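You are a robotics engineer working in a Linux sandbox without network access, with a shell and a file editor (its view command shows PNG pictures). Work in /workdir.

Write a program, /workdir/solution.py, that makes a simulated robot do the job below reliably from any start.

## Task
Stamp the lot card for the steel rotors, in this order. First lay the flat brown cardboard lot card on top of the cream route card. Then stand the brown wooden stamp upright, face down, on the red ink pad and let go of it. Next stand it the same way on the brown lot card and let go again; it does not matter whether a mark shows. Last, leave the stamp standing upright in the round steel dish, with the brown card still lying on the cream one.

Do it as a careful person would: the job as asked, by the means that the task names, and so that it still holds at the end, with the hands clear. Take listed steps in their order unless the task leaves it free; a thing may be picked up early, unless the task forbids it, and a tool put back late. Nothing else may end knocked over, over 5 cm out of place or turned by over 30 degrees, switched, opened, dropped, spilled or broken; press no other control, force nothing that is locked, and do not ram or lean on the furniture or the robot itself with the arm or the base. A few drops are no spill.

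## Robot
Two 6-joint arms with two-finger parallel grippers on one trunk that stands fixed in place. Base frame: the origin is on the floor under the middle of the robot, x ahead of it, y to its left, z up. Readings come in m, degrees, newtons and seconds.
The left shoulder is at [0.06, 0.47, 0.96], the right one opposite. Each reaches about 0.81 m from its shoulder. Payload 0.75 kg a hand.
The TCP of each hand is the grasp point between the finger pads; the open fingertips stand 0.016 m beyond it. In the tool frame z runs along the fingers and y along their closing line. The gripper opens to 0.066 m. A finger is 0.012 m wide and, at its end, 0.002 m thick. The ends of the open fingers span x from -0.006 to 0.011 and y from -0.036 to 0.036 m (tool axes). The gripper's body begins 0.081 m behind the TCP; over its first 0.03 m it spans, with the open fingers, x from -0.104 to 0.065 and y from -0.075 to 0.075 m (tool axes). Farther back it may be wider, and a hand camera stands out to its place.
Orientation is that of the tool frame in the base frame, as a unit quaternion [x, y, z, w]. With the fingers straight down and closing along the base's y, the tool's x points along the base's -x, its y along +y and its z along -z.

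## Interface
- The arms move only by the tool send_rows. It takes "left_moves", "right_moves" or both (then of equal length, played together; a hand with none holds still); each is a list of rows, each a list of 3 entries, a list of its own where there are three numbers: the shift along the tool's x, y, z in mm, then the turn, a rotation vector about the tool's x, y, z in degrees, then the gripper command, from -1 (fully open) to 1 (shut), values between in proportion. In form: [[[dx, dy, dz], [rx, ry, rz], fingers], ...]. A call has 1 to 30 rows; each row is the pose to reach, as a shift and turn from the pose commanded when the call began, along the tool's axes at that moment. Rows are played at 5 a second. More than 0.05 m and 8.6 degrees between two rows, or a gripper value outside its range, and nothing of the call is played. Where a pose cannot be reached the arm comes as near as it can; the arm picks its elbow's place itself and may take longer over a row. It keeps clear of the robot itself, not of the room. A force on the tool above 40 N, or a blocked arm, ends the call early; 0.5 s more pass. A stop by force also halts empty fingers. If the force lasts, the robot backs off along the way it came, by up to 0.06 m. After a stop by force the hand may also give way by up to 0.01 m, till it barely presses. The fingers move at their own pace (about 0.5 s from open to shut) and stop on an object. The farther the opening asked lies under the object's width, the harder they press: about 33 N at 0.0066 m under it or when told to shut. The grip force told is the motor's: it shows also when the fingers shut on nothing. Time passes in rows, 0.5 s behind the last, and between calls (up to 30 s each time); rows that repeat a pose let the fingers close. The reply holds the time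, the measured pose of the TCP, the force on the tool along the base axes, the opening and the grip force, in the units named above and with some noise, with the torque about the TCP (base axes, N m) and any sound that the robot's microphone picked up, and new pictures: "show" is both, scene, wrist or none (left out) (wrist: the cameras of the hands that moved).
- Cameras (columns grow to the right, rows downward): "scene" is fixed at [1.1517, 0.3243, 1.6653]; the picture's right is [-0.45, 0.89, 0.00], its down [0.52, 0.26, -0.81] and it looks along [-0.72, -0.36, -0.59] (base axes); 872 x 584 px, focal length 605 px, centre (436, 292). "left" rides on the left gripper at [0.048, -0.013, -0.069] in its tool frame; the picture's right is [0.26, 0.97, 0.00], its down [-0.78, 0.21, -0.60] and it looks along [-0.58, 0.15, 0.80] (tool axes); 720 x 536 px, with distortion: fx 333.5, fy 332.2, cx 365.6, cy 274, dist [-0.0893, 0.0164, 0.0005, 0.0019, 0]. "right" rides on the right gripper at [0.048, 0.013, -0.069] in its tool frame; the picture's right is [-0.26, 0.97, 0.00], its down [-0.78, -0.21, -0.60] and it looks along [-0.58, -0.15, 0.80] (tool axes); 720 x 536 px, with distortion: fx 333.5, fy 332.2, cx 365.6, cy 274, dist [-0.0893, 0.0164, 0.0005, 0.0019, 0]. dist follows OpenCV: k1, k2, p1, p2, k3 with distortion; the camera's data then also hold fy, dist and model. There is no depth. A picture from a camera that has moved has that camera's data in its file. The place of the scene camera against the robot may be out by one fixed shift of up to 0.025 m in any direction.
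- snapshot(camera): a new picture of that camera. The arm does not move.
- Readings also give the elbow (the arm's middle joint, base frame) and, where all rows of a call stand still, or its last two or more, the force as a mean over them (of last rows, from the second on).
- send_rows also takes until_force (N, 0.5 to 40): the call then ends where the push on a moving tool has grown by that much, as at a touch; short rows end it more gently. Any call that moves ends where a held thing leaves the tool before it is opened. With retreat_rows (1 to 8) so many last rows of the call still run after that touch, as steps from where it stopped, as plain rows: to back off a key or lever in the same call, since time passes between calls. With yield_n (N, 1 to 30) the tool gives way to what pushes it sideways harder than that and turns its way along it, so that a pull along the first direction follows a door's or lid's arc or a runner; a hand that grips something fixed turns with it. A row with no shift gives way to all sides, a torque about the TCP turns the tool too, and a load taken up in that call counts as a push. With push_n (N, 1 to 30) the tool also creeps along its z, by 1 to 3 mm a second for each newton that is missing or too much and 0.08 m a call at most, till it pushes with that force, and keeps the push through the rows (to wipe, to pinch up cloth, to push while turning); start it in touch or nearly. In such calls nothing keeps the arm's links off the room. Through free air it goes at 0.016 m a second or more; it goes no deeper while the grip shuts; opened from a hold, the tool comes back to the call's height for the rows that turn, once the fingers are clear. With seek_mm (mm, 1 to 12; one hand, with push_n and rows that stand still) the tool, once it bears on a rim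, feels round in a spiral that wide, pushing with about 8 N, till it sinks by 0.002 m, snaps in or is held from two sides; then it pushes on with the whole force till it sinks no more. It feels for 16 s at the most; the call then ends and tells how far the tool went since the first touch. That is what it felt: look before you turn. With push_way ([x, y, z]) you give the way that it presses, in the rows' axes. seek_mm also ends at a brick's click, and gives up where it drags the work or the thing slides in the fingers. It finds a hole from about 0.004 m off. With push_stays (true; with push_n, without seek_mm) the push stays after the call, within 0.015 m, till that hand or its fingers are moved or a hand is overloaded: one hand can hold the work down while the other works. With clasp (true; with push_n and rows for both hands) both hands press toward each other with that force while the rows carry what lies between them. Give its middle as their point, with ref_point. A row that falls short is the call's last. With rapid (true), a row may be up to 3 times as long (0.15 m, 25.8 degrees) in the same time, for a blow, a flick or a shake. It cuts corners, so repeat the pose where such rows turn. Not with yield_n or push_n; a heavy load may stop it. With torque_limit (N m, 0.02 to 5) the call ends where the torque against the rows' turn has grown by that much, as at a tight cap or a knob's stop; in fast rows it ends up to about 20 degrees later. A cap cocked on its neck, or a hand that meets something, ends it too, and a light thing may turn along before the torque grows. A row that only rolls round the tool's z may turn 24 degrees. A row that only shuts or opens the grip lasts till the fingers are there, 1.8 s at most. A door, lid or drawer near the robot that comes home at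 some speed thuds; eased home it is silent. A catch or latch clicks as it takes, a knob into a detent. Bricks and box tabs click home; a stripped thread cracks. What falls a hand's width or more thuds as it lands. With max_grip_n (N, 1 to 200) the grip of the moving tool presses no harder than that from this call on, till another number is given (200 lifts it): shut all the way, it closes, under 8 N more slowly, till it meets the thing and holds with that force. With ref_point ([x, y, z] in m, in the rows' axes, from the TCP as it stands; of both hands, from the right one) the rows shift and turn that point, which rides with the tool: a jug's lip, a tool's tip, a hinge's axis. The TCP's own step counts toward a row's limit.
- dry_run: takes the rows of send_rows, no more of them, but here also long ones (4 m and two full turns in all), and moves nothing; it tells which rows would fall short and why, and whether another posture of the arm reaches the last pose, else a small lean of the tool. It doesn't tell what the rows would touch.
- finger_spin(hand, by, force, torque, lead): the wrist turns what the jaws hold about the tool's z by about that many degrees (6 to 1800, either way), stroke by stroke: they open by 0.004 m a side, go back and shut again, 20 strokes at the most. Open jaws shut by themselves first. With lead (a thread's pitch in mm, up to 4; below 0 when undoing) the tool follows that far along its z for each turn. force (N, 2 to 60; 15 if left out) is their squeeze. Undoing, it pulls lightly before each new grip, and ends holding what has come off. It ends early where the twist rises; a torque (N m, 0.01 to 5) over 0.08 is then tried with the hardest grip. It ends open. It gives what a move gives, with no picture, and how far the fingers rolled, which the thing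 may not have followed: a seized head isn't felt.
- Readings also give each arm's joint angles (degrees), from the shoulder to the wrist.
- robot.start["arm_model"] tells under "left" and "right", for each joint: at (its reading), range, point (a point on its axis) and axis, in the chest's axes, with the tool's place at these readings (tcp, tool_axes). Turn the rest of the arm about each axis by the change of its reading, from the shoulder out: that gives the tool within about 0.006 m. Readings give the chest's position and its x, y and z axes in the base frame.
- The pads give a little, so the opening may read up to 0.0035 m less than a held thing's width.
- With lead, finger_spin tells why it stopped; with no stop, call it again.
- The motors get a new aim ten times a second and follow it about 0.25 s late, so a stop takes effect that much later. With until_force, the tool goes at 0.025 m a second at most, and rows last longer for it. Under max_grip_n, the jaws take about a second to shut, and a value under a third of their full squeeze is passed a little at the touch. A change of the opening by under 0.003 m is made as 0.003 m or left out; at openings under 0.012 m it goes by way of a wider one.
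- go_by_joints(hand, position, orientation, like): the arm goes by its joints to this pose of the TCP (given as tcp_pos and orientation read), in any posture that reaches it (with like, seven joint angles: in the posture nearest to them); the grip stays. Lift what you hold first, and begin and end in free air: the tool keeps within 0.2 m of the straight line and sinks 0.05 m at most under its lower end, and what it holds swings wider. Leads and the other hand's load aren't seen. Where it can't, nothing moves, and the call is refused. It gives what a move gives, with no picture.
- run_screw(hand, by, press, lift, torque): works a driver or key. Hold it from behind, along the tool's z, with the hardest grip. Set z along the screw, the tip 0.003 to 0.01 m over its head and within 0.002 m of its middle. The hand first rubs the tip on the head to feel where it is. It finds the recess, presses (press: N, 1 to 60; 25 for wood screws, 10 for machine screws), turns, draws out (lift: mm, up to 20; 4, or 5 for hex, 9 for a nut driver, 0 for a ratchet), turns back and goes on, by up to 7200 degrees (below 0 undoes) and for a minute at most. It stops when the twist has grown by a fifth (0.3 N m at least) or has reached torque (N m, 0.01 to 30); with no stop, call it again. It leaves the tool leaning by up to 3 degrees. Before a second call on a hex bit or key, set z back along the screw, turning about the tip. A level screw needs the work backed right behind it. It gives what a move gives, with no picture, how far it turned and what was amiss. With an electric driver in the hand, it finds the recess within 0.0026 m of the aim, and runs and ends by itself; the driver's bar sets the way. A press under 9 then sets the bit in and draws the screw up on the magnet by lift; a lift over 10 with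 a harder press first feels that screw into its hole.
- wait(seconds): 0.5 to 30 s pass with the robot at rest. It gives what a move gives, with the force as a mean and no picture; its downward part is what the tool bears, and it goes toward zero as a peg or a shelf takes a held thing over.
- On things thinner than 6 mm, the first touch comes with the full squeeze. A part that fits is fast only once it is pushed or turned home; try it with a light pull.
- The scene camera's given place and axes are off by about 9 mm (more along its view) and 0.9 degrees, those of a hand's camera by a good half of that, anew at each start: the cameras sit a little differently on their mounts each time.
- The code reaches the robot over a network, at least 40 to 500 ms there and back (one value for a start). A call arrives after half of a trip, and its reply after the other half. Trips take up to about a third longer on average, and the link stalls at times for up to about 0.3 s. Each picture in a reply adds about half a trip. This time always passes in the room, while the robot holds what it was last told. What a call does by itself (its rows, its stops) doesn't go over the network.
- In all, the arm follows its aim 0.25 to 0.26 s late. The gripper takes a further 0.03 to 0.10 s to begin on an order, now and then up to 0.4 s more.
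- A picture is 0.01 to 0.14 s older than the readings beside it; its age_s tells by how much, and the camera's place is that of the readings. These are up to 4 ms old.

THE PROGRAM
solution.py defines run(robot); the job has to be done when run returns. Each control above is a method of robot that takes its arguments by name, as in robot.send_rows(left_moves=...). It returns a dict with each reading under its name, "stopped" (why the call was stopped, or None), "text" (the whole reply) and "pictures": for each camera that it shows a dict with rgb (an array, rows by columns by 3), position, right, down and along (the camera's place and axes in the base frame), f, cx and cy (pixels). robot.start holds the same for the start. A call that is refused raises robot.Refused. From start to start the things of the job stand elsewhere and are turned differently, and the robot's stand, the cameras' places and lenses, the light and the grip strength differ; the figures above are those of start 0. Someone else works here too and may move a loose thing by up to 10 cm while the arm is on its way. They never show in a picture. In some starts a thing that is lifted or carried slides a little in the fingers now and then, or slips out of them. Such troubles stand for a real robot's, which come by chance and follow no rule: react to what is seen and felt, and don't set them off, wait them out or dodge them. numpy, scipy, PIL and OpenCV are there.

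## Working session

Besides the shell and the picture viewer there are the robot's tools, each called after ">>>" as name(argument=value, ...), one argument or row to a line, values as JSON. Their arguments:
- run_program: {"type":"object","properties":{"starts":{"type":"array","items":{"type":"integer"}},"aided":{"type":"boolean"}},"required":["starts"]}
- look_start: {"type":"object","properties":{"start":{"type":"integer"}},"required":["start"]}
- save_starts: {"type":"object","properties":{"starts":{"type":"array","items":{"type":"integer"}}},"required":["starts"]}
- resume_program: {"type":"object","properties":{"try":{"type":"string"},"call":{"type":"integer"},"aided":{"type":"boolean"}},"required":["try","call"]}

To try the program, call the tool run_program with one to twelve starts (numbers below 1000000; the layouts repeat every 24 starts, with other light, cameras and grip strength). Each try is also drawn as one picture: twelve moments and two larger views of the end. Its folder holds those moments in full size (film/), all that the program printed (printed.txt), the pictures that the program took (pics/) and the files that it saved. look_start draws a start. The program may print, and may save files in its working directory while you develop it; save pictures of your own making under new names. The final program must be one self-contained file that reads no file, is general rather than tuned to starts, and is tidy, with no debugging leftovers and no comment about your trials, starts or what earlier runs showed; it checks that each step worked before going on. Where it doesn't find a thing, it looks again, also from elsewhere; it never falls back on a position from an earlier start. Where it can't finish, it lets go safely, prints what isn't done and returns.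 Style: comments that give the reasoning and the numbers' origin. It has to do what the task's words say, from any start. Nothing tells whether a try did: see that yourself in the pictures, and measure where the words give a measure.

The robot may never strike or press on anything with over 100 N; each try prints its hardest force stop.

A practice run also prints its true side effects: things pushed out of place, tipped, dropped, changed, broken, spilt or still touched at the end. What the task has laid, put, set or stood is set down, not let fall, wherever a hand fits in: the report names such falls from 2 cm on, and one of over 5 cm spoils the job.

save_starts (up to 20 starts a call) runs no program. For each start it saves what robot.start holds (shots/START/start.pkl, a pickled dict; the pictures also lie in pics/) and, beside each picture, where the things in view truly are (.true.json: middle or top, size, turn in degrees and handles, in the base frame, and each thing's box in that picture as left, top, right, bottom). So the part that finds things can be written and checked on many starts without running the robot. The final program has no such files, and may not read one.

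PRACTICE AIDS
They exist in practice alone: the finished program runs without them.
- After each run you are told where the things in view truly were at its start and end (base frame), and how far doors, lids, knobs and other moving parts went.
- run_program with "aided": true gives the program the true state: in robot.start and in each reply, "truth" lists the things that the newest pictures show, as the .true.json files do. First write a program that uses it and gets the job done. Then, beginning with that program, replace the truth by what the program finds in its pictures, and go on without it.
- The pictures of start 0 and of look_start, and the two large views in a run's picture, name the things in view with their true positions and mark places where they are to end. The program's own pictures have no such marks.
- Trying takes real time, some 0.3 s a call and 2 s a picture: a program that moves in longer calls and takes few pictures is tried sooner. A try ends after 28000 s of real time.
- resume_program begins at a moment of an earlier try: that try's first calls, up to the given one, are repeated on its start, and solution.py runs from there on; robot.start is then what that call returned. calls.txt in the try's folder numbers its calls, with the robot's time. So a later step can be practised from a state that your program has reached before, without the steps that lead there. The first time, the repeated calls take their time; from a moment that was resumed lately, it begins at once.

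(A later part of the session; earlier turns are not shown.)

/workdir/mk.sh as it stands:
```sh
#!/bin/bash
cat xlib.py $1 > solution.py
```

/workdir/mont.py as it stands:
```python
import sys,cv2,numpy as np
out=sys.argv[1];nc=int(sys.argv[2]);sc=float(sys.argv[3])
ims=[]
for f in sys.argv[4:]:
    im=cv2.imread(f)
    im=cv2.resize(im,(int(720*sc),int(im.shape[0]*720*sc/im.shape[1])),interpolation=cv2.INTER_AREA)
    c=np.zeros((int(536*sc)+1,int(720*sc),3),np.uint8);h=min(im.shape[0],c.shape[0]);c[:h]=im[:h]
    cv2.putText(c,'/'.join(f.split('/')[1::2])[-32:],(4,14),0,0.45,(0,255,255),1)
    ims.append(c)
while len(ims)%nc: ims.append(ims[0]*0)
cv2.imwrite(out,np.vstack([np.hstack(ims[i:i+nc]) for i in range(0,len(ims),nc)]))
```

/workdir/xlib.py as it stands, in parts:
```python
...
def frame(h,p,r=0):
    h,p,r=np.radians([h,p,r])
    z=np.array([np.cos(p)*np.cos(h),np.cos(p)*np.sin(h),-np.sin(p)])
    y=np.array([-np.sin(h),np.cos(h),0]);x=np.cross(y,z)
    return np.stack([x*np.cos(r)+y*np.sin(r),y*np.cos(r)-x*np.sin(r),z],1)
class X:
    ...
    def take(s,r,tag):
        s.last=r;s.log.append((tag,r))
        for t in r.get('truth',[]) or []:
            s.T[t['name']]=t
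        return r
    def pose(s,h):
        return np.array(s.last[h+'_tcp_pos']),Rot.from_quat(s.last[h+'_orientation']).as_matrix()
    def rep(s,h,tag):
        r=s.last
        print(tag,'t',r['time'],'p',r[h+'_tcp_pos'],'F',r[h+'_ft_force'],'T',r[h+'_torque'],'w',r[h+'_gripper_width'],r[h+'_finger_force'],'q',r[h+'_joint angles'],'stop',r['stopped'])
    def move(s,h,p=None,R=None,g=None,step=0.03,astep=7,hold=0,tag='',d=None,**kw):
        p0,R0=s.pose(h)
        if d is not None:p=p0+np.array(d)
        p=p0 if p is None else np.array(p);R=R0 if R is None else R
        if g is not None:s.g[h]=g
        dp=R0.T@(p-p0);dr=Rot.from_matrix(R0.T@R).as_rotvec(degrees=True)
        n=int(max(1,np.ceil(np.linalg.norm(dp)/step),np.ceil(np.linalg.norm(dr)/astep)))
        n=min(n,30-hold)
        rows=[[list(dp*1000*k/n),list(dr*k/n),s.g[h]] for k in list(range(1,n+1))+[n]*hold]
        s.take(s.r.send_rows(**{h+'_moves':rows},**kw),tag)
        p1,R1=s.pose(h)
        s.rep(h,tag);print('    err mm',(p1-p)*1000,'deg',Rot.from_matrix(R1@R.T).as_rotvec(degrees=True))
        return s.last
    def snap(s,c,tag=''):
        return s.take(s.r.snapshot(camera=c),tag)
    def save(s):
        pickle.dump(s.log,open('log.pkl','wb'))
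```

```bash
cd /workdir; ls runs; cat runs/*4_start0/printed.txt | cut -c1-400;  grep -v "^[a-z_ ]*:" runs/*_start1/printed.txt | cut -c1-130
```

```text
003_start0
004_start0
004_start1
go         t   2.2 err [-1.4 -1.4 -6.3] deg [-0.2  1.3 -0.1] F [-11.1, -3.4, -10.2] [13.3, -7.6, 0.0, 77.4, -6.6, 82.3, 12.6] None
time: 2.2
left_tcp_pos: [0.3004, 0.4695, 1.168]
left_orientation: [-0.001, 1.0, -0.001, -0.004]
left_ft_force: [-0.1, -0.1, 0.4]
left_torque: [0.07, -0.02, 0.0]
left_gripper_width: 0.066
left_finger_force: 0.1
left_joint angles: [0.1, -18.6, 0.0, 88.2, 0.1, 110.8, 0.2]
left_elbow: [0.021, 0.4699, 1.2628]
right_tcp_pos: [0.4486, -0.4014, 1.1937]
right_orientation: [0.0, 0.969, -0.002, 0.248]
right_ft_force: [-11.1, -3.4, -10.2]
right_torque: [0.0, 0.37, 0.02]
right_gripper_width: 0.066
right_finger_force: 0.1
right_joint angles: [13.3, -7.6, 0.0, 77.4, -6.6, 82.3, 12.6]
right_elbow: [0.0791, -0.4661, 1.2652]
chest position: [-0.0001, 0.0, 0.9599]
chest axes: [[1.0, 0.0, 0.0], [0.0, 1.0, 0.0], [0.0, 0.0, 1.0]]
  wait     t   3.5 err [-1.2 -0.5 -5.8] deg [-0.2  1.2 -0.1] F [-9.9, -3.7, -9.4] [13.5, -7.6, 0.0, 77.3, -6.7, 82.3, 12.7] None
  wait     t   4.8 err [-1.  -0.3 -5.5] deg [-0.2  1.  -0.1] F [-9.2, -3.1, -9.2] [13.5, -7.6, 0.0, 77.2, -6.7, 82.2, 12.7] None
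  wait     t   6.2 err [-1.  -0.2 -5.1] deg [-0.1  1.  -0. ] F [-8.5, -3.8, -6.4] [13.5, -7.6, 0.0, 77.2, -6.7, 82.2, 12.7] None
[150.   0.   0.] t   8.1 err [-0.7  1.3 -6.4] deg [-0.1  0.7 -0.1] F [-9.0, -1.2, -4.6] [9.2, 34.7, 0.0, 14.8, -4.8, 101.7, 7.1] None
  wait     t   9.4 err [ 0.   0.9 -7.8] deg [-0.1  0.9 -0.1] F [-7.6, 0.5, -3.0] [9.2, 35.3, 0.0, 13.9, -4.7, 102.1, 7.1] None
  wait     t  10.7 err [ 0.   0.8 -7.7] deg [-0.1  0.9 -0.1] F [-5.7, -0.9, -2.3] [9.2, 35.3, 0.0, 13.8, -4.7, 102.2, 7.1] None
  wait     t  12.1 err [ 0.   0.7 -7.6] deg [-0.1  0.9 -0.1] F [-6.2, -0.8, -1.7] [9.2, 35.3, 0.0, 13.7, -4.7, 102.2, 7.1] None
[0. 0. 0.] t  13.5 err [ 0.1  0.6 -7.6] deg [-0.1  0.9 -0.1] F [-4.9, -0.1, -0.4] [9.2, 35.3, 0.0, 13.7, -4.7, 102.2, 7.1] None
  wait     t  14.8 err [ 0.1  0.5 -7.6] deg [-0.1  0.9 -0.1] F [-4.7, 0.7, -0.9] [9.2, 35.4, 0.0, 13.7, -4.7, 102.2, 7.1] None
[  0.   0. -60.] t  16.2 err [  6.2   2.1 -23.4] deg [-0.5  2.8  0.1] F [25.2, 4.4, 11.1] [9.2, 23.0, 0.0, 51.3, -4.6, 79.0, 8.8] None
  wait     t  17.5 err [  6.    2.1 -24.8] deg [-0.5  2.8  0.1] F [24.4, 3.8, 11.0] [9.2, 22.9, 0.0, 51.7, -4.6, 78.6, 8.8] None
  wait     t  18.8 err [  5.9   2.  -24.7] deg [-0.5  2.8  0.1] F [22.8, 3.7, 9.7] [9.2, 22.8, 0.0, 51.8, -4.6, 78.6, 8.8] None
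[  0.   0. -20.] t  21.6 err [  5.1   2.2 -23.4] deg [-0.5  2.8  0.1] F [24.1, 5.2, 9.5] [9.2, 21.4, 0.0, 57.7, -4.6, 74.1, 9.0] None
  wait     t  22.9 err [  5.    2.1 -23.3] deg [-0.5  2.8  0.1] F [22.2, 3.7, 8.7] [9.2, 21.4, 0.0, 57.7, -4.6, 74.1, 9.0] None
[0. 0. 5.] t  24.1 err [  4.1   1.8 -24.3] deg [-0.5  2.8 -0. ] F [-4.8, -1.4, -9.7] [9.1, 21.4, 0.0, 57.0, -4.6, 74.8, 9.1] None
  wait     t  25.5 err [  4.    1.8 -23.7] deg [-0.4  2.7  0.1] F [-3.2, -0.1, -7.5] [9.1, 21.3, 0.0, 56.9, -4.6, 74.9, 9.1] None
[0. 0. 5.] t  26.7 err [  3.4   1.3 -20.7] deg [-0.3  2.3 -0.1] F [-8.1, -1.1, -9.3] [9.1, 21.3, 0.0, 55.5, -4.6, 75.9, 9.1] None
[0. 0. 5.] t  27.9 err [  2.4   1.  -17.4] deg [-0.2  2.  -0.2] F [-10.4, -1.2, -10.2] [9.1, 21.3, 0.0, 54.0, -4.6, 77.1, 9.1] None
[0. 0. 5.] t  29.1 err [  1.6   0.9 -12.7] deg [-0.2  1.6 -0.2] F [-16.3, -2.4, -11.6] [9.1, 21.3, 0.0, 52.2, -4.7, 78.5, 9.0] None
[ 0.  0. -5.] t  30.3 err [  2.8   1.1 -12. ] deg [-0.2  1.5 -0.2] F [11.9, 2.8, 8.8] [9.1, 21.3, 0.0, 53.0, -4.6, 77.6, 9.0] None
[ 0.  0. -5.] t  31.5 err [  3.4   1.2 -15.5] deg [-0.2  1.9 -0.1] F [16.3, 3.3, 8.7] [9.1, 21.3, 0.0, 54.6, -4.6, 76.5, 9.0] None
[ 0.  0. -5.] t  32.7 err [  4.2   1.3 -17.9] deg [-0.4  2.2  0. ] F [19.0, 2.8, 9.8] [9.1, 21.3, 0.0, 56.1, -4.6, 75.3, 9.0] None
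[-5.  0.  0.] t  33.9 err [  5.9   0.9 -23.8] deg [-0.4  2.8  0. ] F [23.7, 2.8, 9.6] [9.1, 20.6, 0.0, 58.1, -4.6, 74.6, 9.1] None
[-5.  0.  0.] t  35.1 err [  5.8  -0.1 -22.6] deg [-0.4  2.7  0. ] F [23.5, 4.1, 9.2] [9.1, 19.3, 0.0, 59.8, -4.7, 74.0, 9.2] None
[-20.   0.   0.] t  36.9 err [  5.9  -0.4 -21. ] deg [-0.3  2.6 -0.2] F [21.3, 3.6, 8.7] [9.5, 14.7, 0.0, 66.5, -5.0, 72.0, 9.9] None
[-40.   0.   0.] t  39.7 err [  4.8   0.3 -17.8] deg [-0.4  2.5 -0.2] F [17.2, 3.2, 8.5] [10.6, 6.1, 0.0, 77.7, -5.6, 69.3, 11.3] None
  wait     t  41.1 err [  4.5   0.3 -17.9] deg [-0.3  2.5 -0.1] F [17.7, 1.8, 6.3] [10.6, 6.0, 0.0, 77.8, -5.6, 69.3, 11.3] None
[ 0. 40.  0.] t  42.7 err [-0.8 -1.5 -7. ] deg [-0.2  0.9 -0.1] F [-13.7, -5.7, -10.4] [16.3, 6.1, 0.0, 76.2, -8.5, 70.0, 17.3] None
  wait     t  44.0 err [-0.7 -1.4 -6.8] deg [-0.2  0.9 -0.1] F [-13.4, -3.9, -8.2] [16.4, 6.1, 0.0, 76.1, -8.5, 70.1, 17.3] None
[ 0. -5.  0.] t  45.2 err [ 0.3  0.8 -6.9] deg [-0.2  0.9 -0.1] F [-4.2, 0.2, -1.0] [16.0, 6.1, 0.0, 76.0, -8.4, 70.1, 16.9] None
[ 0. -5.  0.] t  46.4 err [ 0.9  1.9 -8.3] deg [-0.2  1.2 -0.2] F [8.5, 3.7, 7.1] [15.4, 6.1, 0.0, 76.2, -8.1, 70.0, 16.3] None
[ 0. -5.  0.] t  47.6 err [ 1.9  2.  -8.9] deg [-0.3  1.3 -0.2] F [8.6, 3.7, 7.7] [14.6, 6.1, 0.0, 76.3, -7.7, 70.0, 15.5] None
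[30.  0.  0.] t  49.4 err [-0.7  1.7 -7.8] deg [-0.2  1.  -0.1] F [-16.1, -1.8, -10.5] [13.6, 11.5, 0.0, 68.9, -7.1, 71.5, 14.1] None
[30.  0.  0.] t  51.3 err [-1.   1.  -7.9] deg [-0.2  1.1 -0.1] F [-19.9, -3.1, -12.1] [12.6, 18.3, 0.0, 59.1, -6.5, 74.5, 12.8] None
  wait     t  52.5 err [-0.7  0.9 -7.7] deg [-0.2  1.  -0.1] F [-18.2, -2.5, -9.5] [12.6, 18.3, 0.0, 59.0, -6.5, 74.5, 12.8] None
[ 0.  0. 60.] t  53.9 err [ 0.6  0.6 -7.8] deg [-0.2  1.  -0.2] F [-23.1, -4.5, -16.2] [12.5, 25.4, 0.0, 35.4, -6.3, 90.8, 11.0] None
  wait     t  55.3 err [ 0.7  0.6 -7.3] deg [-0.2  1.  -0.2] F [-22.5, -3.4, -17.1] [12.5, 25.6, 0.0, 35.0, -6.3, 91.1, 11.0] None
  wait     t  56.6 err [ 0.6  0.3 -7.4] deg [-0.2  1.  -0.2] F [-19.9, -3.0, -14.9] [12.5, 25.6, 0.0, 34.9, -6.3, 91.1, 10.9] None
[  0.   0. -30.] t  58.0 err [ 0.   0.1 25.2] deg [-0.1  0.8 -0.3] F [-16.0, -3.8, -11.3] [12.5, 25.6, 0.0, 34.4, -6.3, 91.5, 10.9] stopped in row 2 (right hand): the force on the tool changed by as much as was asked; the commanded pose now lies on the row's line, as far along as the tool got
  wait     t  59.3 err [ 0.4  0.4 26.1] deg [-0.1  0.7 -0.3] F [-22.4, -4.9, -17.0] [12.5, 25.7, 0.0, 34.2, -6.3, 91.5, 10.9] None
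[  0.   0. -30.] t  60.7 err [ 1.9  0.6 52.2] deg [-0.2  0.8 -0.2] F [0.6, 0.0, -2.2] [12.5, 25.6, 0.0, 35.1, -6.3, 90.8, 10.9] stopped in row 3 (right hand): the force on the tool changed by as much as was asked; the commanded pose now lies on the row's line, as far along as the tool got
  wait     t  62.0 err [ 1.9  0.6 52.3] deg [-0.2  0.8 -0.2] F [1.8, -0.3, -1.1] [12.5, 25.6, 0.0, 35.0, -6.3, 90.8, 10.9] None
{'stopped': None, 'text': 'every row is in reach', 'every row is in reach': '', 'truth': [{'name': 'lot card', 'centre': [0.709, -0.404, 1.02], 'size': [0.166, 0.155, 0.003], 'yaw': -90.0, 'tilt': 0, 'foot_top_z': [1.018, 1.021]}, {'name': 'route card', 'centre': [0.4, -0.135, 0.8], 'size': [0.14, 0.1, 0.0], 'yaw': -84.0, 'tilt': 0, 'foot_top_z': [0.8, 0.8]}, {'name': 'inspection stamp', 'centre':
go         t   1.9 err [-1.5 -1.6 -6.9] deg [-0.2  1.6 -0.1] F [-12.4, -3.4, -10.4] [13.3, -7.5, 0.0, 77.3, -6.6, 82.5, 12.6] None
  wait     t   2.9 err [-0.5 -0.8 -6.2] deg [-0.3  1.2 -0.1] F [-7.2, -2.9, -4.0] [13.5, -7.5, 0.0, 77.3, -6.8, 82.2, 12.6] None
  wait     t   4.0 err [-0.4 -0.7 -6. ] deg [-0.3  1.2 -0.1] F [-6.6, -2.3, -4.6] [13.5, -7.4, 0.0, 77.2, -6.8, 82.2, 12.6] None
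  wait     t   5.0 err [-0.3 -0.6 -5.9] deg [-0.2  1.  -0.1] F [-6.0, -2.2, -3.6] [13.5, -7.4, 0.0, 77.2, -6.8, 82.2, 12.6] None
[150.   0.   0.] t   6.7 err [-3.6  1.4 -3. ] deg [-0.2  0.6 -0.2] F [-10.4, -1.0, -6.9] [9.4, 33.9, 0.0, 15.5, -4.9, 101.6, 7.1] 
  wait     t   7.8 err [-2.3  1.4 -9.4] deg [-0.4  1.8 -0.1] F [-6.4, -0.2, -2.0] [9.3, 35.5, 0.0, 13.5, -4.9, 103.1, 7.0] None
  wait     t   8.8 err [ -0.1   1.7 -10. ] deg [-0.3  1.4 -0.1] F [1.3, -0.3, 1.9] [9.3, 36.1, 0.0, 12.7, -4.9, 103.1, 7.0] None
  wait     t   9.9 err [  0.    1.6 -10.2] deg [-0.3  1.4 -0.1] F [3.1, 0.5, 1.8] [9.3, 36.1, 0.0, 12.7, -4.9, 103.0, 7.0] None
[0. 0. 0.] t  11.1 err [  0.1   1.6 -10.4] deg [-0.3  1.4 -0.1] F [1.7, 0.5, 2.2] [9.3, 36.0, 0.0, 12.7, -4.9, 103.0, 7.0] None
  wait     t  12.1 err [ -0.1   1.7 -10.4] deg [-0.3  1.5 -0.1] F [1.8, 0.9, 1.9] [9.3, 36.0, 0.0, 12.8, -4.9, 103.0, 7.0] None
[  0.   0. -60.] t  13.6 err [  4.7   2.5 -21. ] deg [-0.6  2.3  0.2] F [27.5, 5.9, 13.1] [9.3, 22.4, 0.0, 51.9, -4.8, 78.5, 8.7] 
  wait     t  14.6 err [  3.4   1.8 -24.1] deg [-0.8  2.8  0.2] F [26.3, 5.5, 12.2] [9.2, 22.2, 0.0, 52.6, -4.8, 78.4, 8.7] None
  wait     t  15.7 err [  3.3   1.7 -24. ] deg [-0.8  2.8  0.2] F [25.1, 5.5, 10.6] [9.2, 22.2, 0.0, 52.7, -4.8, 78.4, 8.7] None
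[  0.   0. -20.] t  18.3 err [  3.1   1.9 -22.6] deg [-0.6  2.6  0.2] F [24.5, 4.7, 11.2] [9.2, 20.9, 0.0, 58.4, -4.8, 73.8, 9.1] 
  wait     t  19.3 err [  3.    1.7 -22.6] deg [-0.6  2.6  0.2] F [23.8, 3.9, 10.2] [9.2, 20.8, 0.0, 58.5, -4.8, 73.8, 9.1] None
[0. 0. 5.] t  20.3 err [  1.4   1.4 -25.6] deg [-0.6  2.9  0.1] F [-6.1, -1.3, -9.8] [9.2, 20.8, 0.0, 58.1, -4.8, 74.5, 9.1] None
  wait     t  21.4 err [  1.4   1.3 -24.7] deg [-0.5  2.8  0.1] F [-4.8, 0.1, -10.0] [9.2, 20.7, 0.0, 58.0, -4.8, 74.6, 9.1] None
[0. 0. 5.] t  22.3 err [  0.8   1.2 -23.3] deg [-0.6  2.6 -0. ] F [-7.1, -0.4, -9.2] [9.2, 20.7, 0.0, 56.9, -4.8, 75.4, 9.1] None
[0. 0. 5.] t  23.3 err [ -0.1   1.  -19.9] deg [-0.4  2.2 -0.1] F [-12.7, -2.1, -10.4] [9.2, 20.6, 0.0, 55.5, -4.8, 76.5, 9.1] Non
[0. 0. 5.] t  24.3 err [ -0.6   0.7 -13.9] deg [-0.3  1.5 -0.2] F [-19.5, -2.4, -13.6] [9.2, 20.6, 0.0, 53.6, -4.8, 77.8, 9.1] Non
[ 0.  0. -5.] t  25.2 err [  0.2   0.8 -14. ] deg [-0.3  1.6 -0.1] F [14.5, 2.6, 10.2] [9.2, 20.6, 0.0, 54.4, -4.8, 77.0, 9.0] Non
[ 0.  0. -5.] t  26.2 err [  1.2   0.9 -17.3] deg [-0.5  2.  -0. ] F [19.2, 4.4, 10.2] [9.2, 20.7, 0.0, 55.9, -4.8, 75.9, 9.0] Non
[ 0.  0. -5.] t  27.2 err [  1.3   1.3 -22.5] deg [-0.5  2.6  0.1] F [25.3, 4.4, 11.2] [9.2, 20.7, 0.0, 57.7, -4.8, 74.7, 9.1] Non
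[-5.  0.  0.] t  28.1 err [  3.4   0.7 -24.7] deg [-0.6  2.7 -0. ] F [25.3, 3.2, 10.4] [9.2, 19.8, 0.0, 59.4, -4.8, 74.0, 9.2] Non
[-5.  0.  0.] t  29.1 err [  3.5   0.  -23.6] deg [-0.6  2.7 -0. ] F [24.9, 3.3, 10.5] [9.2, 18.7, 0.0, 60.9, -4.8, 73.5, 9.3] Non
[-20.   0.   0.] t  30.7 err [  3.3   0.  -21.6] deg [-0.4  2.6 -0.1] F [22.5, 2.4, 9.0] [9.6, 14.1, 0.0, 67.4, -5.1, 71.7, 10.0] 
[-40.   0.   0.] t  33.2 err [  2.6  -0.6 -17.6] deg [-0.6  2.5 -0.1] F [19.5, 2.2, 8.5] [10.6, 5.6, 0.0, 78.4, -5.8, 69.1, 11.4] 
  wait     t  34.3 err [  2.4  -0.5 -17.8] deg [-0.6  2.5 -0.1] F [18.0, 2.3, 7.9] [10.6, 5.6, 0.0, 78.4, -5.8, 69.0, 11.4] None
[ 0. 40.  0.] t  35.7 err [-4.1 -0.6 -8.3] deg [-0.2  1.  -0.1] F [-15.1, -6.1, -11.4] [16.6, 5.5, 0.0, 77.0, -8.8, 69.9, 17.6] No
  wait     t  36.7 err [-3.9 -0.4 -8. ] deg [-0.3  1.  -0.1] F [-14.3, -5.8, -10.9] [16.7, 5.6, 0.0, 77.0, -8.8, 69.9, 17.6] None
[ 0. -5.  0.] t  37.7 err [-3.1  0.7 -7.9] deg [-0.3  1.  -0.1] F [-5.1, 0.3, -2.6] [16.1, 5.6, 0.0, 76.9, -8.6, 70.0, 17.1] None
[ 0. -5.  0.] t  38.7 err [-1.7  1.4 -8.8] deg [-0.4  1.2 -0.1] F [7.6, 3.0, 7.9] [15.5, 5.6, 0.0, 77.1, -8.3, 69.8, 16.4] None
[ 0. -5.  0.] t  39.6 err [-1.1  2.  -9.8] deg [-0.4  1.3 -0.1] F [7.8, 3.2, 6.9] [14.8, 5.6, 0.0, 77.2, -7.9, 69.7, 15.7] None
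[30.  0.  0.] t  41.2 err [-3.   1.5 -9. ] deg [-0.4  1.1  0. ] F [-17.7, -3.9, -11.7] [13.7, 11.0, 0.0, 69.8, -7.3, 71.2, 14.3] N
[30.  0.  0.] t  42.8 err [-4.3  1.2 -8. ] deg [-0.3  1.1 -0.1] F [-21.6, -3.8, -12.9] [12.8, 17.5, 0.0, 60.2, -6.7, 74.2, 12.9] N
  wait     t  43.8 err [-3.9  1.1 -8. ] deg [-0.3  1.1 -0.1] F [-16.0, -3.0, -8.5] [12.8, 17.6, 0.0, 60.1, -6.7, 74.2, 12.9] None
[ 0.  0. 60.] t  45.0 err [-2.1 -0.5 -7.7] deg [-0.3  1.1 -0.1] F [-24.6, -4.4, -18.3] [12.5, 24.4, 0.0, 37.0, -6.3, 90.3, 10.8] N
  wait     t  46.0 err [-1.9 -0.7 -7.2] deg [-0.3  1.1 -0.1] F [-25.0, -4.3, -18.2] [12.5, 24.6, 0.0, 36.6, -6.3, 90.5, 10.8] None
  wait     t  47.1 err [-1.9 -0.8 -7.1] deg [-0.3  1.  -0.2] F [-22.4, -4.2, -16.5] [12.5, 24.6, 0.0, 36.6, -6.3, 90.5, 10.8] None
[  0.   0. -30.] t  48.1 err [-2.3 -0.1 24.3] deg [-0.1  0.9 -0. ] F [-22.1, -3.3, -17.6] [12.5, 24.6, 0.0, 36.4, -6.1, 90.6, 10.8
  wait     t  49.2 err [-1.8 -0.2 26.4] deg [-0.1  1.  -0. ] F [-26.6, -5.7, -20.4] [12.5, 25.3, 0.0, 34.6, -6.1, 91.7, 10.7] None
[  0.   0. -30.] t  50.3 err [-1.4 -0.4 56.7] deg [-0.1  0.9 -0. ] F [-21.7, -4.4, -19.1] [12.5, 25.4, 0.0, 34.5, -6.2, 91.6, 10.7
  wait     t  51.4 err [-2.1 -0.3 60.5] deg [-0.1  0.9 -0.3] F [-24.3, -6.3, -19.6] [12.5, 26.2, 0.0, 32.2, -6.2, 93.2, 10.7] None
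{'stopped': None, 'text': 'every row is in reach', 'every row is in reach': '', 'truth': [{'name': 'lot card', 'centre': [0.659, -
```

```bash
cd /workdir; cat > e3.py <<'E'
def run(robot):
    x=X(robot);h='right'
    c=np.array(x.T['lot card']['centre'])
    try:
        x.move(h,[0.35,c[1],1.2],frame(0,90),tag='a')
        x.move(h,c+[-0.0,0,0.12],frame(0,52),tag='d',g=0)
        x.move(h,c+[-0.0,0,0.07],frame(0,52),tag='d',g=0)
        x.move(h,c+[-0.0,0,0.035],frame(0,52),tag='d',g=0,step=0.01)
        for k in range(12):
            x.move(h,d=[0,0,-0.002],tag='step')
        x.snap('right')
        R=x.pose(h)[1]
        for k in range(4):
            x.move(h,d=[-0.03,0,0],step=0.004,tag='drag',show='wrist',push_n=3,push_way=list(R.T@[0,0,-1]))
            print(x.T['lot card'],x.last['text'].split('\n')[-1])
        x.move(h,d=[0,0,0.06],tag='up',show='both')
        print(x.T['lot card'])
    finally:
        x.save()
E
./mk.sh e3.py
```

```text
(no output)
```

>>> run_program(
  starts=[0],
  aided=true,
)

```text
start 0: the program crashed; ended at 22 s after 17 calls; force stops 0; side effects: lot card is still touched; picture: runs/005_start0/film.png
truly, at the start (base frame, m): lot card middle [0.709, -0.404, 1.02], turned -90.0 degrees; route card middle [0.4, -0.135, 0.8], turned -84.0 degrees; inspection stamp middle [0.324, 0.05, 0.835], turned -155.0 degrees; ink pad middle [0.489, 0.005, 0.807], turned -115.0 degrees; dish top [0.42, 0.2, 0.814], turned -1.0 degrees; shipping box middle [0.4, 0.38, 0.855], turned -90.0 degrees; scored bush middle [0.325, -0.532, 0.814], turned -90.0 degrees; bronze bush middle [0.353, -0.552, 0.814], turned -90.0 degrees; large rotor middle [0.582, -0.672, 0.997], turned -85.0 degrees; bronze bush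 middle [0.42, -0.602, 0.814], turned -90.0 degrees; right parts cupboard door middle [0.329, 0.818, 0.92], turned to 0.0 degrees (shut 0.0, open 105.0); large rotor middle [0.586, -0.589, 0.997], turned -72.0 degrees; large rotor middle [0.582, -0.672, 0.953], turned -81.0 degrees; open carton middle [0.41, -0.472, 0.861], turned -90.0 degrees
truly, at the end (base frame, m): lot card middle [0.708, -0.404, 1.02], turned -90.0 degrees; route card middle [0.4, -0.135, 0.8], turned -84.0 degrees; inspection stamp middle [0.324, 0.05, 0.835], turned -155.0 degrees; ink pad middle [0.489, 0.005, 0.807], turned -115.0 degrees; dish top [0.42, 0.2, 0.814], turned -1.0 degrees; large rotor middle [0.752, -0.428, 0.997], turned -57.0 degrees; large rotor middle [0.67, -0.428, 0.997], turned -86.0 degrees; large rotor middle [0.737, -0.346, 0.997], turned -73.0 degrees; large rotor middle [0.655, -0.346, 0.997], turned -60.0 degrees; large rotor middle [0.753, -0.428, 0.953], turned -65.0 degrees; large rotor middle [0.738, -0.346, 0.953], turned -85.0 degrees; large rotor middle [0.654, -0.346, 0.953], turned -55.0 degrees; large rotor middle [0.75, -0.51, 0.997], turned -63.0 degrees; large rotor middle [0.82, -0.333, 0.997], turned -55.0 degrees; large rotor middle [0.835, -0.415, 0.997], turned -56.0 degrees; large rotor middle [0.667, -0.511, 0.997], turned -60.0 degrees
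truly, parts that move: right parts cupboard door turns from 0 (shut) to 105 (open) degrees: 0 at the start, 0 to 0 on the way, 0 at the end
4, 11.2] T [0.02, 0.35, -0.02] w 0.0328 0.1 q [7.1, 40.9, 0.0, 40.1, -5.0, 62.4, 7.9] stop None
    err mm [ 0.  -0.1  2. ] deg [-0.0002 -0.145   0.0002]
step t 13.2 p [0.7136, -0.4043, 1.035] F [26.7, 4.7, 11.1] T [0.05, 0.38, 0.02] w 0.0328 0.2 q [7.1, 40.6, 0.0, 40.7, -5.0, 61.9, 7.9] stop None
    err mm [ 0.  -0.1  1.9] deg [ 0.0723 -0.2171  0.1454]
step t 14.3 p [0.7135, -0.4045, 1.0352] F [27.4, 4.2, 11.5] T [0.09, 0.32, 0.03] w 0.0328 0.0 q [7.1, 40.2, 0.0, 41.5, -5.1, 61.2, 8.1] stop None
    err mm [-0.1 -0.2  2.2] deg [ 0.0733 -0.3625 -0.2167]
step t 15.3 p [0.7134, -0.4046, 1.0351] F [28.1, 4.3, 12.3] T [0.08, 0.29, 0.0] w 0.0328 0.0 q [7.1, 39.9, 0.0, 42.1, -5.1, 60.6, 8.2] stop None
    err mm [-0.1 -0.1  1.9] deg [ 0.0367 -0.1455 -0.1085]
step t 16.2 p [0.7134, -0.4047, 1.035] F [26.2, 3.6, 12.4] T [0.02, 0.32, -0.01] w 0.0328 0.1 q [7.1, 39.7, 0.0, 42.7, -5.2, 60.1, 8.3] stop None
    err mm [ 0.  -0.1  1.9] deg [-0.0005 -0.2168  0.0002]
step t 17.2 p [0.7134, -0.4047, 1.035] F [25.2, 4.0, 13.4] T [0.06, 0.3, -0.03] w 0.0328 0.0 q [7.1, 39.5, 0.0, 43.2, -5.2, 59.6, 8.3] stop None
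    err mm [0. 0. 2.] deg [-0.0003 -0.1457 -0.0001]
step t 18.3 p [0.7133, -0.4048, 1.0349] F [24.9, 3.4, 13.3] T [0.07, 0.32, -0.04] w 0.0328 0.0 q [7.1, 39.2, 0.0, 43.7, -5.2, 59.1, 8.4] stop None
    err mm [-0.1 -0.1  1.9] deg [-0.0005 -0.2166  0.0002]
step t 19.3 p [0.7133, -0.4049, 1.0349] F [24.9, 3.2, 14.6] T [0.05, 0.29, 0.01] w 0.0328 0.0 q [7.1, 39.0, 0.0, 44.2, -5.3, 58.6, 8.4] stop None
    err mm [ 0.  -0.1  2. ] deg [ 0.1077 -0.2543  0.0376]
step t 20.3 p [0.7133, -0.405, 1.0348] F [23.7, 3.5, 13.8] T [0.12, 0.33, -0.01] w 0.0328 0.0 q [7.0, 38.8, 0.0, 44.7, -5.3, 58.2, 8.5] stop None
    err mm [ 0.  -0.1  1.9] deg [-0.0002 -0.1081  0.    ]
step t 21.3 p [0.7133, -0.405, 1.0348] F [14.5, 3.0, 12.2] T [0.06, 0.3, -0.01] w 0.0328 0.2 q [7.0, 38.7, 0.0, 44.8, -5.3, 58.0, 8.5] stop None
    err mm [0. 0. 2.] deg [-0.0002 -0.1461 -0.0002]
Traceback (most recent call last):
  File "solution.py", line 51, in run
    R=x.pose(h)[1]
      ~~~~~~^^^
  File "solution.py", line 19, in pose
    return np.array(s.last[h+'_tcp_pos']),Rot.from_quat(s.last[h+'_orientation']).as_matrix()
                    ~~~~~~^^^^^^^^^^^^^^
KeyError: 'right_tcp_pos'
```

```bash
cd /workdir; cat runs/005_start0/printed.txt | cut -c1-260
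```

```text
a t 2.9 p [0.3479, -0.4038, 1.197] F [-10.5, -2.9, -13.6] T [0.14, -0.32, 0.08] w 0.066 0.1 q [13.3, -6.3, 0.0, 70.2, -0.6, 116.3, 12.9] stop None
    err mm [-2.1  0.2 -3. ] deg [-0.573   0.      0.1146]
d t 6.0 p [0.641, -0.4014, 1.1487] F [-11.0, -1.4, -4.9] T [0.13, -0.32, 0.08] w 0.0328 0.1 q [8.2, 40.2, 0.0, 15.1, -4.2, 94.9, 6.6] stop None
    err mm [-68.    2.6   8.7] deg [-0.2168  7.8715 -0.0746]
d t 7.4 p [0.708, -0.4027, 1.0928] F [3.8, 1.3, 6.3] T [0.07, 0.29, -0.02] w 0.0328 0.0 q [7.2, 44.6, 0.0, 22.2, -4.3, 75.3, 6.5] stop None
    err mm [-1.   1.3  2.8] deg [ 0.1048 -0.1745  0.3997]
d t 9.0 p [0.7138, -0.4039, 1.0353] F [30.9, 4.9, 10.0] T [0.05, 0.32, -0.01] w 0.0328 0.0 q [7.1, 41.5, 0.0, 38.7, -5.0, 63.6, 7.7] stop None
    err mm [  4.8   0.1 -19.7] deg [-0.325   1.5286 -0.1119]
step t 10.1 p [0.7135, -0.4041, 1.0353] F [16.2, 3.4, 4.2] T [-0.03, 0.22, -0.02] w 0.0328 0.4 q [7.1, 41.2, 0.0, 39.4, -5.0, 63.1, 7.9] stop None
    err mm [-0.3 -0.2  2. ] deg [ 0.1085 -0.2536  0.0365]
step t 11.1 p [0.7136, -0.4041, 1.0351] F [28.8, 4.8, 10.2] T [0.07, 0.37, -0.01] w 0.0328 0.1 q [7.1, 41.0, 0.0, 39.7, -5.0, 62.8, 7.9] stop None
    err mm [0.1 0.  1.8] deg [-0.     -0.1087  0.0002]
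step t 12.2 p [0.7136, -0.4042, 1.0351] F [27.8, 4.4, 11.2] T [0.02, 0.35, -0.02] w 0.0328 0.1 q [7.1, 40.9, 0.0, 40.1, -5.0, 62.4, 7.9] stop None
    err mm [ 0.  -0.1  2. ] deg [-0.0002 -0.145   0.0002]
step t 13.2 p [0.7136, -0.4043, 1.035] F [26.7, 4.7, 11.1] T [0.05, 0.38, 0.02] w 0.0328 0.2 q [7.1, 40.6, 0.0, 40.7, -5.0, 61.9, 7.9] stop None
    err mm [ 0.  -0.1  1.9] deg [ 0.0723 -0.2171  0.1454]
step t 14.3 p [0.7135, -0.4045, 1.0352] F [27.4, 4.2, 11.5] T [0.09, 0.32, 0.03] w 0.0328 0.0 q [7.1, 40.2, 0.0, 41.5, -5.1, 61.2, 8.1] stop None
    err mm [-0.1 -0.2  2.2] deg [ 0.0733 -0.3625 -0.2167]
step t 15.3 p [0.7134, -0.4046, 1.0351] F [28.1, 4.3, 12.3] T [0.08, 0.29, 0.0] w 0.0328 0.0 q [7.1, 39.9, 0.0, 42.1, -5.1, 60.6, 8.2] stop None
    err mm [-0.1 -0.1  1.9] deg [ 0.0367 -0.1455 -0.1085]
step t 16.2 p [0.7134, -0.4047, 1.035] F [26.2, 3.6, 12.4] T [0.02, 0.32, -0.01] w 0.0328 0.1 q [7.1, 39.7, 0.0, 42.7, -5.2, 60.1, 8.3] stop None
    err mm [ 0.  -0.1  1.9] deg [-0.0005 -0.2168  0.0002]
step t 17.2 p [0.7134, -0.4047, 1.035] F [25.2, 4.0, 13.4] T [0.06, 0.3, -0.03] w 0.0328 0.0 q [7.1, 39.5, 0.0, 43.2, -5.2, 59.6, 8.3] stop None
    err mm [0. 0. 2.] deg [-0.0003 -0.1457 -0.0001]
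step t 18.3 p [0.7133, -0.4048, 1.0349] F [24.9, 3.4, 13.3] T [0.07, 0.32, -0.04] w 0.0328 0.0 q [7.1, 39.2, 0.0, 43.7, -5.2, 59.1, 8.4] stop None
    err mm [-0.1 -0.1  1.9] deg [-0.0005 -0.2166  0.0002]
step t 19.3 p [0.7133, -0.4049, 1.0349] F [24.9, 3.2, 14.6] T [0.05, 0.29, 0.01] w 0.0328 0.0 q [7.1, 39.0, 0.0, 44.2, -5.3, 58.6, 8.4] stop None
    err mm [ 0.  -0.1  2. ] deg [ 0.1077 -0.2543  0.0376]
step t 20.3 p [0.7133, -0.405, 1.0348] F [23.7, 3.5, 13.8] T [0.12, 0.33, -0.01] w 0.0328 0.0 q [7.0, 38.8, 0.0, 44.7, -5.3, 58.2, 8.5] stop None
    err mm [ 0.  -0.1  1.9] deg [-0.0002 -0.1081  0.    ]
step t 21.3 p [0.7133, -0.405, 1.0348] F [14.5, 3.0, 12.2] T [0.06, 0.3, -0.01] w 0.0328 0.2 q [7.0, 38.7, 0.0, 44.8, -5.3, 58.0, 8.5] stop None
    err mm [0. 0. 2.] deg [-0.0002 -0.1461 -0.0002]
Traceback (most recent call last):
  File "solution.py", line 51, in run
    R=x.pose(h)[1]
      ~~~~~~^^^
  File "solution.py", line 19, in pose
    return np.array(s.last[h+'_tcp_pos']),Rot.from_quat(s.last[h+'_orientation']).as_matrix()
                    ~~~~~~^^^^^^^^^^^^^^
KeyError: 'right_tcp_pos'
```

```bash
cd /workdir; python3 - <<'E'
s=open('xlib.py').read()
s=s.replace("s.last=r;s.log.append((tag,r))","s.last={**s.last,**r};s.log.append((tag,s.last))")
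s=s.replace("print(tag,'t',r['time'],'p',r[h+'_tcp_pos'],'F',r[h+'_ft_force'],'T',r[h+'_torque'],'w',r[h+'_gripper_width'],r[h+'_finger_force'],'q',r[h+'_joint angles'],'stop',r['stopped'])","print(tag,'t',r['time'],'p',r[h+'_tcp_pos'],'F',r[h+'_ft_force'],'w',r[h+'_gripper_width'],r[h+'_finger_force'],'q',r[h+'_joint angles'],r['stopped'] or '',end='')")
s=s.replace("print('    err mm',(p1-p)*1000,'deg',Rot.from_matrix(R1@R.T).as_rotvec(degrees=True))","print(' err',((p1-p)*1000).round(1),Rot.from_matrix(R1@R.T).as_rotvec(degrees=True).round(1))")
s=s.replace("    def save(s):","    def card(s):\n        t=s.T['lot card'];print('   card',t['centre'],t['yaw'],t['tilt'],t['foot_top_z'])\n    def save(s):")
open('xlib.py','w').write(s)
E
cat > e3.py <<'E'
def run(robot):
    x=X(robot);h='right'
    c=np.array(x.T['lot card']['centre'])
    try:
        x.move(h,[0.35,c[1],1.2],frame(0,90),tag='a')
        x.move(h,c+[-0.08,0,0.10],frame(0,50),tag='d',g=-0.3)
        x.move(h,c+[-0.0,0,0.06],frame(0,50),tag='d')
        x.move(h,c+[-0.0,0,0.035],frame(0,50),tag='d',step=0.01)
        x.move(h,d=[0,0,-0.02],tag='step',step=0.005,show='wrist')
        R=x.pose(h)[1]
        for k in range(2):
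            x.move(h,d=[-0.03,0,0],step=0.004,tag='drag',show='wrist')
            x.card()
        p,R=x.pose(h)
        x.move(h,p+[-0.03,0,0],Rot.from_rotvec([0,0,20],degrees=True).as_matrix()@R,step=0.004,tag='twist',show='wrist')
        x.card()
        R=x.pose(h)[1]
        for k in range(1):
            x.move(h,d=[-0.03,0,0],step=0.004,tag='dragpush',show='wrist',push_n=3,push_way=list(R.T@[0,0,-1]))
            x.card();print(x.last['text'].split('\n')[-1])
        x.move(h,d=[0,0,0.08],tag='up',show='both')
        x.card()
        # the grippers, seen by each other
        x.move(h,[0.40,-0.12,1.22],frame(0,90),tag='pose',g=-1)
        x.move('left',[0.40,0.16,1.22],frame(-80,45),tag='look',show='both')
        x.move(h,[0.40,-0.12,1.22],frame(0,90,90),tag='pose',g=-1)
        x.snap('left')
        x.move(h,[0.40,-0.12,1.22],frame(0,90,-90),tag='pose',g=-1)
        x.snap('left')
    finally:
        x.save()
E
./mk.sh e3.py
```

```text
(no output)
```

>>> run_program(
  starts=[0],
  aided=true,
)

```text
start 0: the program ran to its end; ended at 33 s after 16 calls; force stops 0; side effects: none; picture: runs/006_start0/film.png
truly, at the start (base frame, m): lot card middle [0.709, -0.404, 1.02], turned -90.0 degrees; route card middle [0.4, -0.135, 0.8], turned -84.0 degrees; inspection stamp middle [0.324, 0.05, 0.835], turned -155.0 degrees; ink pad middle [0.489, 0.005, 0.807], turned -115.0 degrees; dish top [0.42, 0.2, 0.814], turned -1.0 degrees; shipping box middle [0.4, 0.38, 0.855], turned -90.0 degrees; scored bush middle [0.325, -0.532, 0.814], turned -90.0 degrees; bronze bush middle [0.353, -0.552, 0.814], turned -90.0 degrees; large rotor middle [0.582, -0.672, 0.997], turned -85.0 degrees; bronze bush middle [0.42, -0.602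, 0.814], turned -90.0 degrees; right parts cupboard door middle [0.329, 0.818, 0.92], turned to 0.0 degrees (shut 0.0, open 105.0); large rotor middle [0.586, -0.589, 0.997], turned -72.0 degrees; large rotor middle [0.582, -0.672, 0.953], turned -81.0 degrees; open carton middle [0.41, -0.472, 0.861], turned -90.0 degrees
truly, at the end (base frame, m): lot card middle [0.591, -0.41, 1.02], turned -75.0 degrees; route card middle [0.4, -0.135, 0.8], turned -84.0 degrees; inspection stamp middle [0.324, 0.05, 0.835], turned -155.0 degrees; ink pad middle [0.489, 0.005, 0.807], turned -115.0 degrees; dish top [0.42, 0.2, 0.814], turned -1.0 degrees; large rotor middle [0.572, -0.342, 0.997], turned -57.0 degrees; large rotor middle [0.572, -0.341, 0.953], turned -86.0 degrees; large rotor middle [0.655, -0.346, 0.997], turned -60.0 degrees; large rotor middle [0.587, -0.424, 0.997], turned -60.0 degrees; large rotor middle [0.572, -0.342, 0.909], turned -76.0 degrees; large rotor middle [0.654, -0.346, 0.953], turned -55.0 degrees; large rotor middle [0.74, -0.263, 0.997], turned -81.0 degrees; large rotor middle [0.587, -0.423, 0.953], turned -88.0 degrees; large rotor middle [0.67, -0.428, 0.997], turned -86.0 degrees; large rotor middle [0.737, -0.346, 0.997], turned -73.0 degrees; large rotor middle [0.572, -0.342, 0.866], turned -72.0 degrees
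truly, parts that move: right parts cupboard door turns from 0 (shut) to 105 (open) degrees: 0 at the start, 0 to 0 on the way, 0 at the end
9, -0.4038, 1.197] F [-10.5, -2.9, -13.6] w 0.066 0.1 q [13.3, -6.3, 0.0, 70.2, -0.6, 116.3, 12.9]  err [-2.1  0.2 -3. ] [-0.6  0.   0.1]
d t 6.0 p [0.6293, -0.4013, 1.1171] F [-11.5, -1.3, -3.3] w 0.0432 0.1 q [8.8, 18.7, 0.0, 62.3, -6.5, 60.6, 10.0]  err [ 0.3  2.7 -2.9] [-0.1  1.  -0. ]
d t 7.4 p [0.7107, -0.4036, 1.0794] F [-26.4, -2.3, -11.0] w 0.0432 0.0 q [7.2, 39.3, 0.0, 35.6, -5.0, 65.2, 7.5]  err [ 1.7  0.4 -0.6] [-0.  -0.2  0.1]
d t 8.8 p [0.7132, -0.4039, 1.0391] F [26.4, 3.9, 7.6] w 0.0432 0.0 q [7.1, 39.3, 0.0, 42.8, -5.2, 59.8, 8.1]  err [  4.2   0.1 -15.9] [-0.1  1.5 -0. ]
step t 10.7 p [0.7133, -0.4048, 1.0352] F [23.8, 3.3, 12.2] w 0.0428 0.0 q [7.1, 37.4, 0.0, 47.8, -5.5, 55.0, 8.8]  err [ 0.1 -0.9 16.1] [ 0.4 -1.7  0. ]
drag t 13.3 p [0.6847, -0.4081, 1.0353] F [23.2, 2.6, 10.4] w 0.0428 0.0 q [7.2, 29.4, 0.0, 61.5, -6.4, 49.2, 10.3]  err [ 1.4 -3.3  0.1] [-0.  -0.1 -0.6]
   card [0.681, -0.407, 1.02] -89.0 0 [1.018, 1.021]
drag t 15.8 p [0.6549, -0.4084, 1.0355] F [20.3, 2.0, 7.9] w 0.0428 0.1 q [7.6, 22.8, 0.0, 72.1, -7.1, 45.3, 11.5]  err [ 0.2 -0.3  0.2] [0.1 0.  0. ]
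   card [0.654, -0.407, 1.02] -87.0 0 [1.018, 1.021]
twist t 18.4 p [0.6261, -0.4046, 1.0412] F [17.1, 2.5, 9.0] w 0.0428 0.0 q [2.7, 17.1, 0.0, 80.1, 16.1, 44.1, -24.0]  err [1.2 3.8 5.7] [ 0.3 -0.8 -0.2]
   card [0.623, -0.406, 1.02] -76.0 0 [1.018, 1.022]
dragpush t 21.0 p [0.5948, -0.407, 1.0416] F [18.2, 1.2, 9.4] w 0.0428 0.0 q [2.6, 11.3, 0.0, 88.3, 16.8, 42.4, -25.0]  err [-1.3 -2.4  0.4] [ 0.1  0.5 -0.1]
   card [0.593, -0.409, 1.02] -75.0 0 [1.018, 1.021]
chest axes: [[1.0, 0.0, 0.0], [0.0, 1.0, -0.0001], [0.0, 0.0001, 1.0]]
up t 22.5 p [0.5933, -0.4065, 1.1032] F [-2.9, -0.8, -7.2] w 0.0432 0.0 q [2.7, 11.3, 0.0, 75.6, 13.3, 56.5, -20.5]  err [ -1.5   0.5 -18.4] [-0.6  1.8  0.5]
   card [0.591, -0.41, 1.02] -75.0 0 [1.018, 1.021]
pose t 25.5 p [0.4582, -0.2129, 1.194] F [-8.0, -7.3, -7.2] w 0.066 0.1 q [35.3, 31.5, 0.0, 16.1, -6.7, 119.2, 24.6]  err [ 58.2 -92.9 -26. ] [  2.  -14.3   6.7]
look t 28.8 p [0.3988, 0.1627, 1.2155] F [-13.9, 8.6, -12.4] w 0.066 0.1 q [28.7, 3.1, 0.0, 66.8, 32.9, 80.7, -47.4]  err [-1.2  2.7 -4.5] [1.1 0.3 0.6]
pose t 30.2 p [0.4542, -0.2107, 1.194] F [-5.9, -5.6, -3.2] w 0.066 0.0 q [35.9, 32.5, 0.0, 13.9, -7.2, 121.0, 28.7]  err [ 54.2 -90.7 -26. ] [ -9.4 -12.4  92.3]
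pose t 31.9 p [0.4539, -0.2065, 1.1872] F [-0.5, -0.9, -1.2] w 0.066 0.1 q [36.1, 33.0, 0.0, 14.4, -6.6, 121.1, 26.3]  err [ 53.9 -86.5 -32.8] [ 10.8  -8.7 -83.7]
```

```bash
cd /workdir; ls runs/006_start0/pics/*png; python3 mont.py pics/o.png 2 1 $(ls runs/006_start0/pics/*_left.png | tail -3) $(ls runs/006_start0/pics/*_scene.png | tail -1)
```

```text
runs/006_start0/pics/000_left.png
runs/006_start0/pics/000_right.png
runs/006_start0/pics/000_scene.png
runs/006_start0/pics/006_right.png
runs/006_start0/pics/007_right.png
runs/006_start0/pics/009_right.png
runs/006_start0/pics/010_right.png
runs/006_start0/pics/012_right.png
runs/006_start0/pics/013_right.png
runs/006_start0/pics/013_scene.png
runs/006_start0/pics/015_left.png
runs/006_start0/pics/015_scene.png
runs/006_start0/pics/017_left.png
runs/006_start0/pics/019_left.png
```

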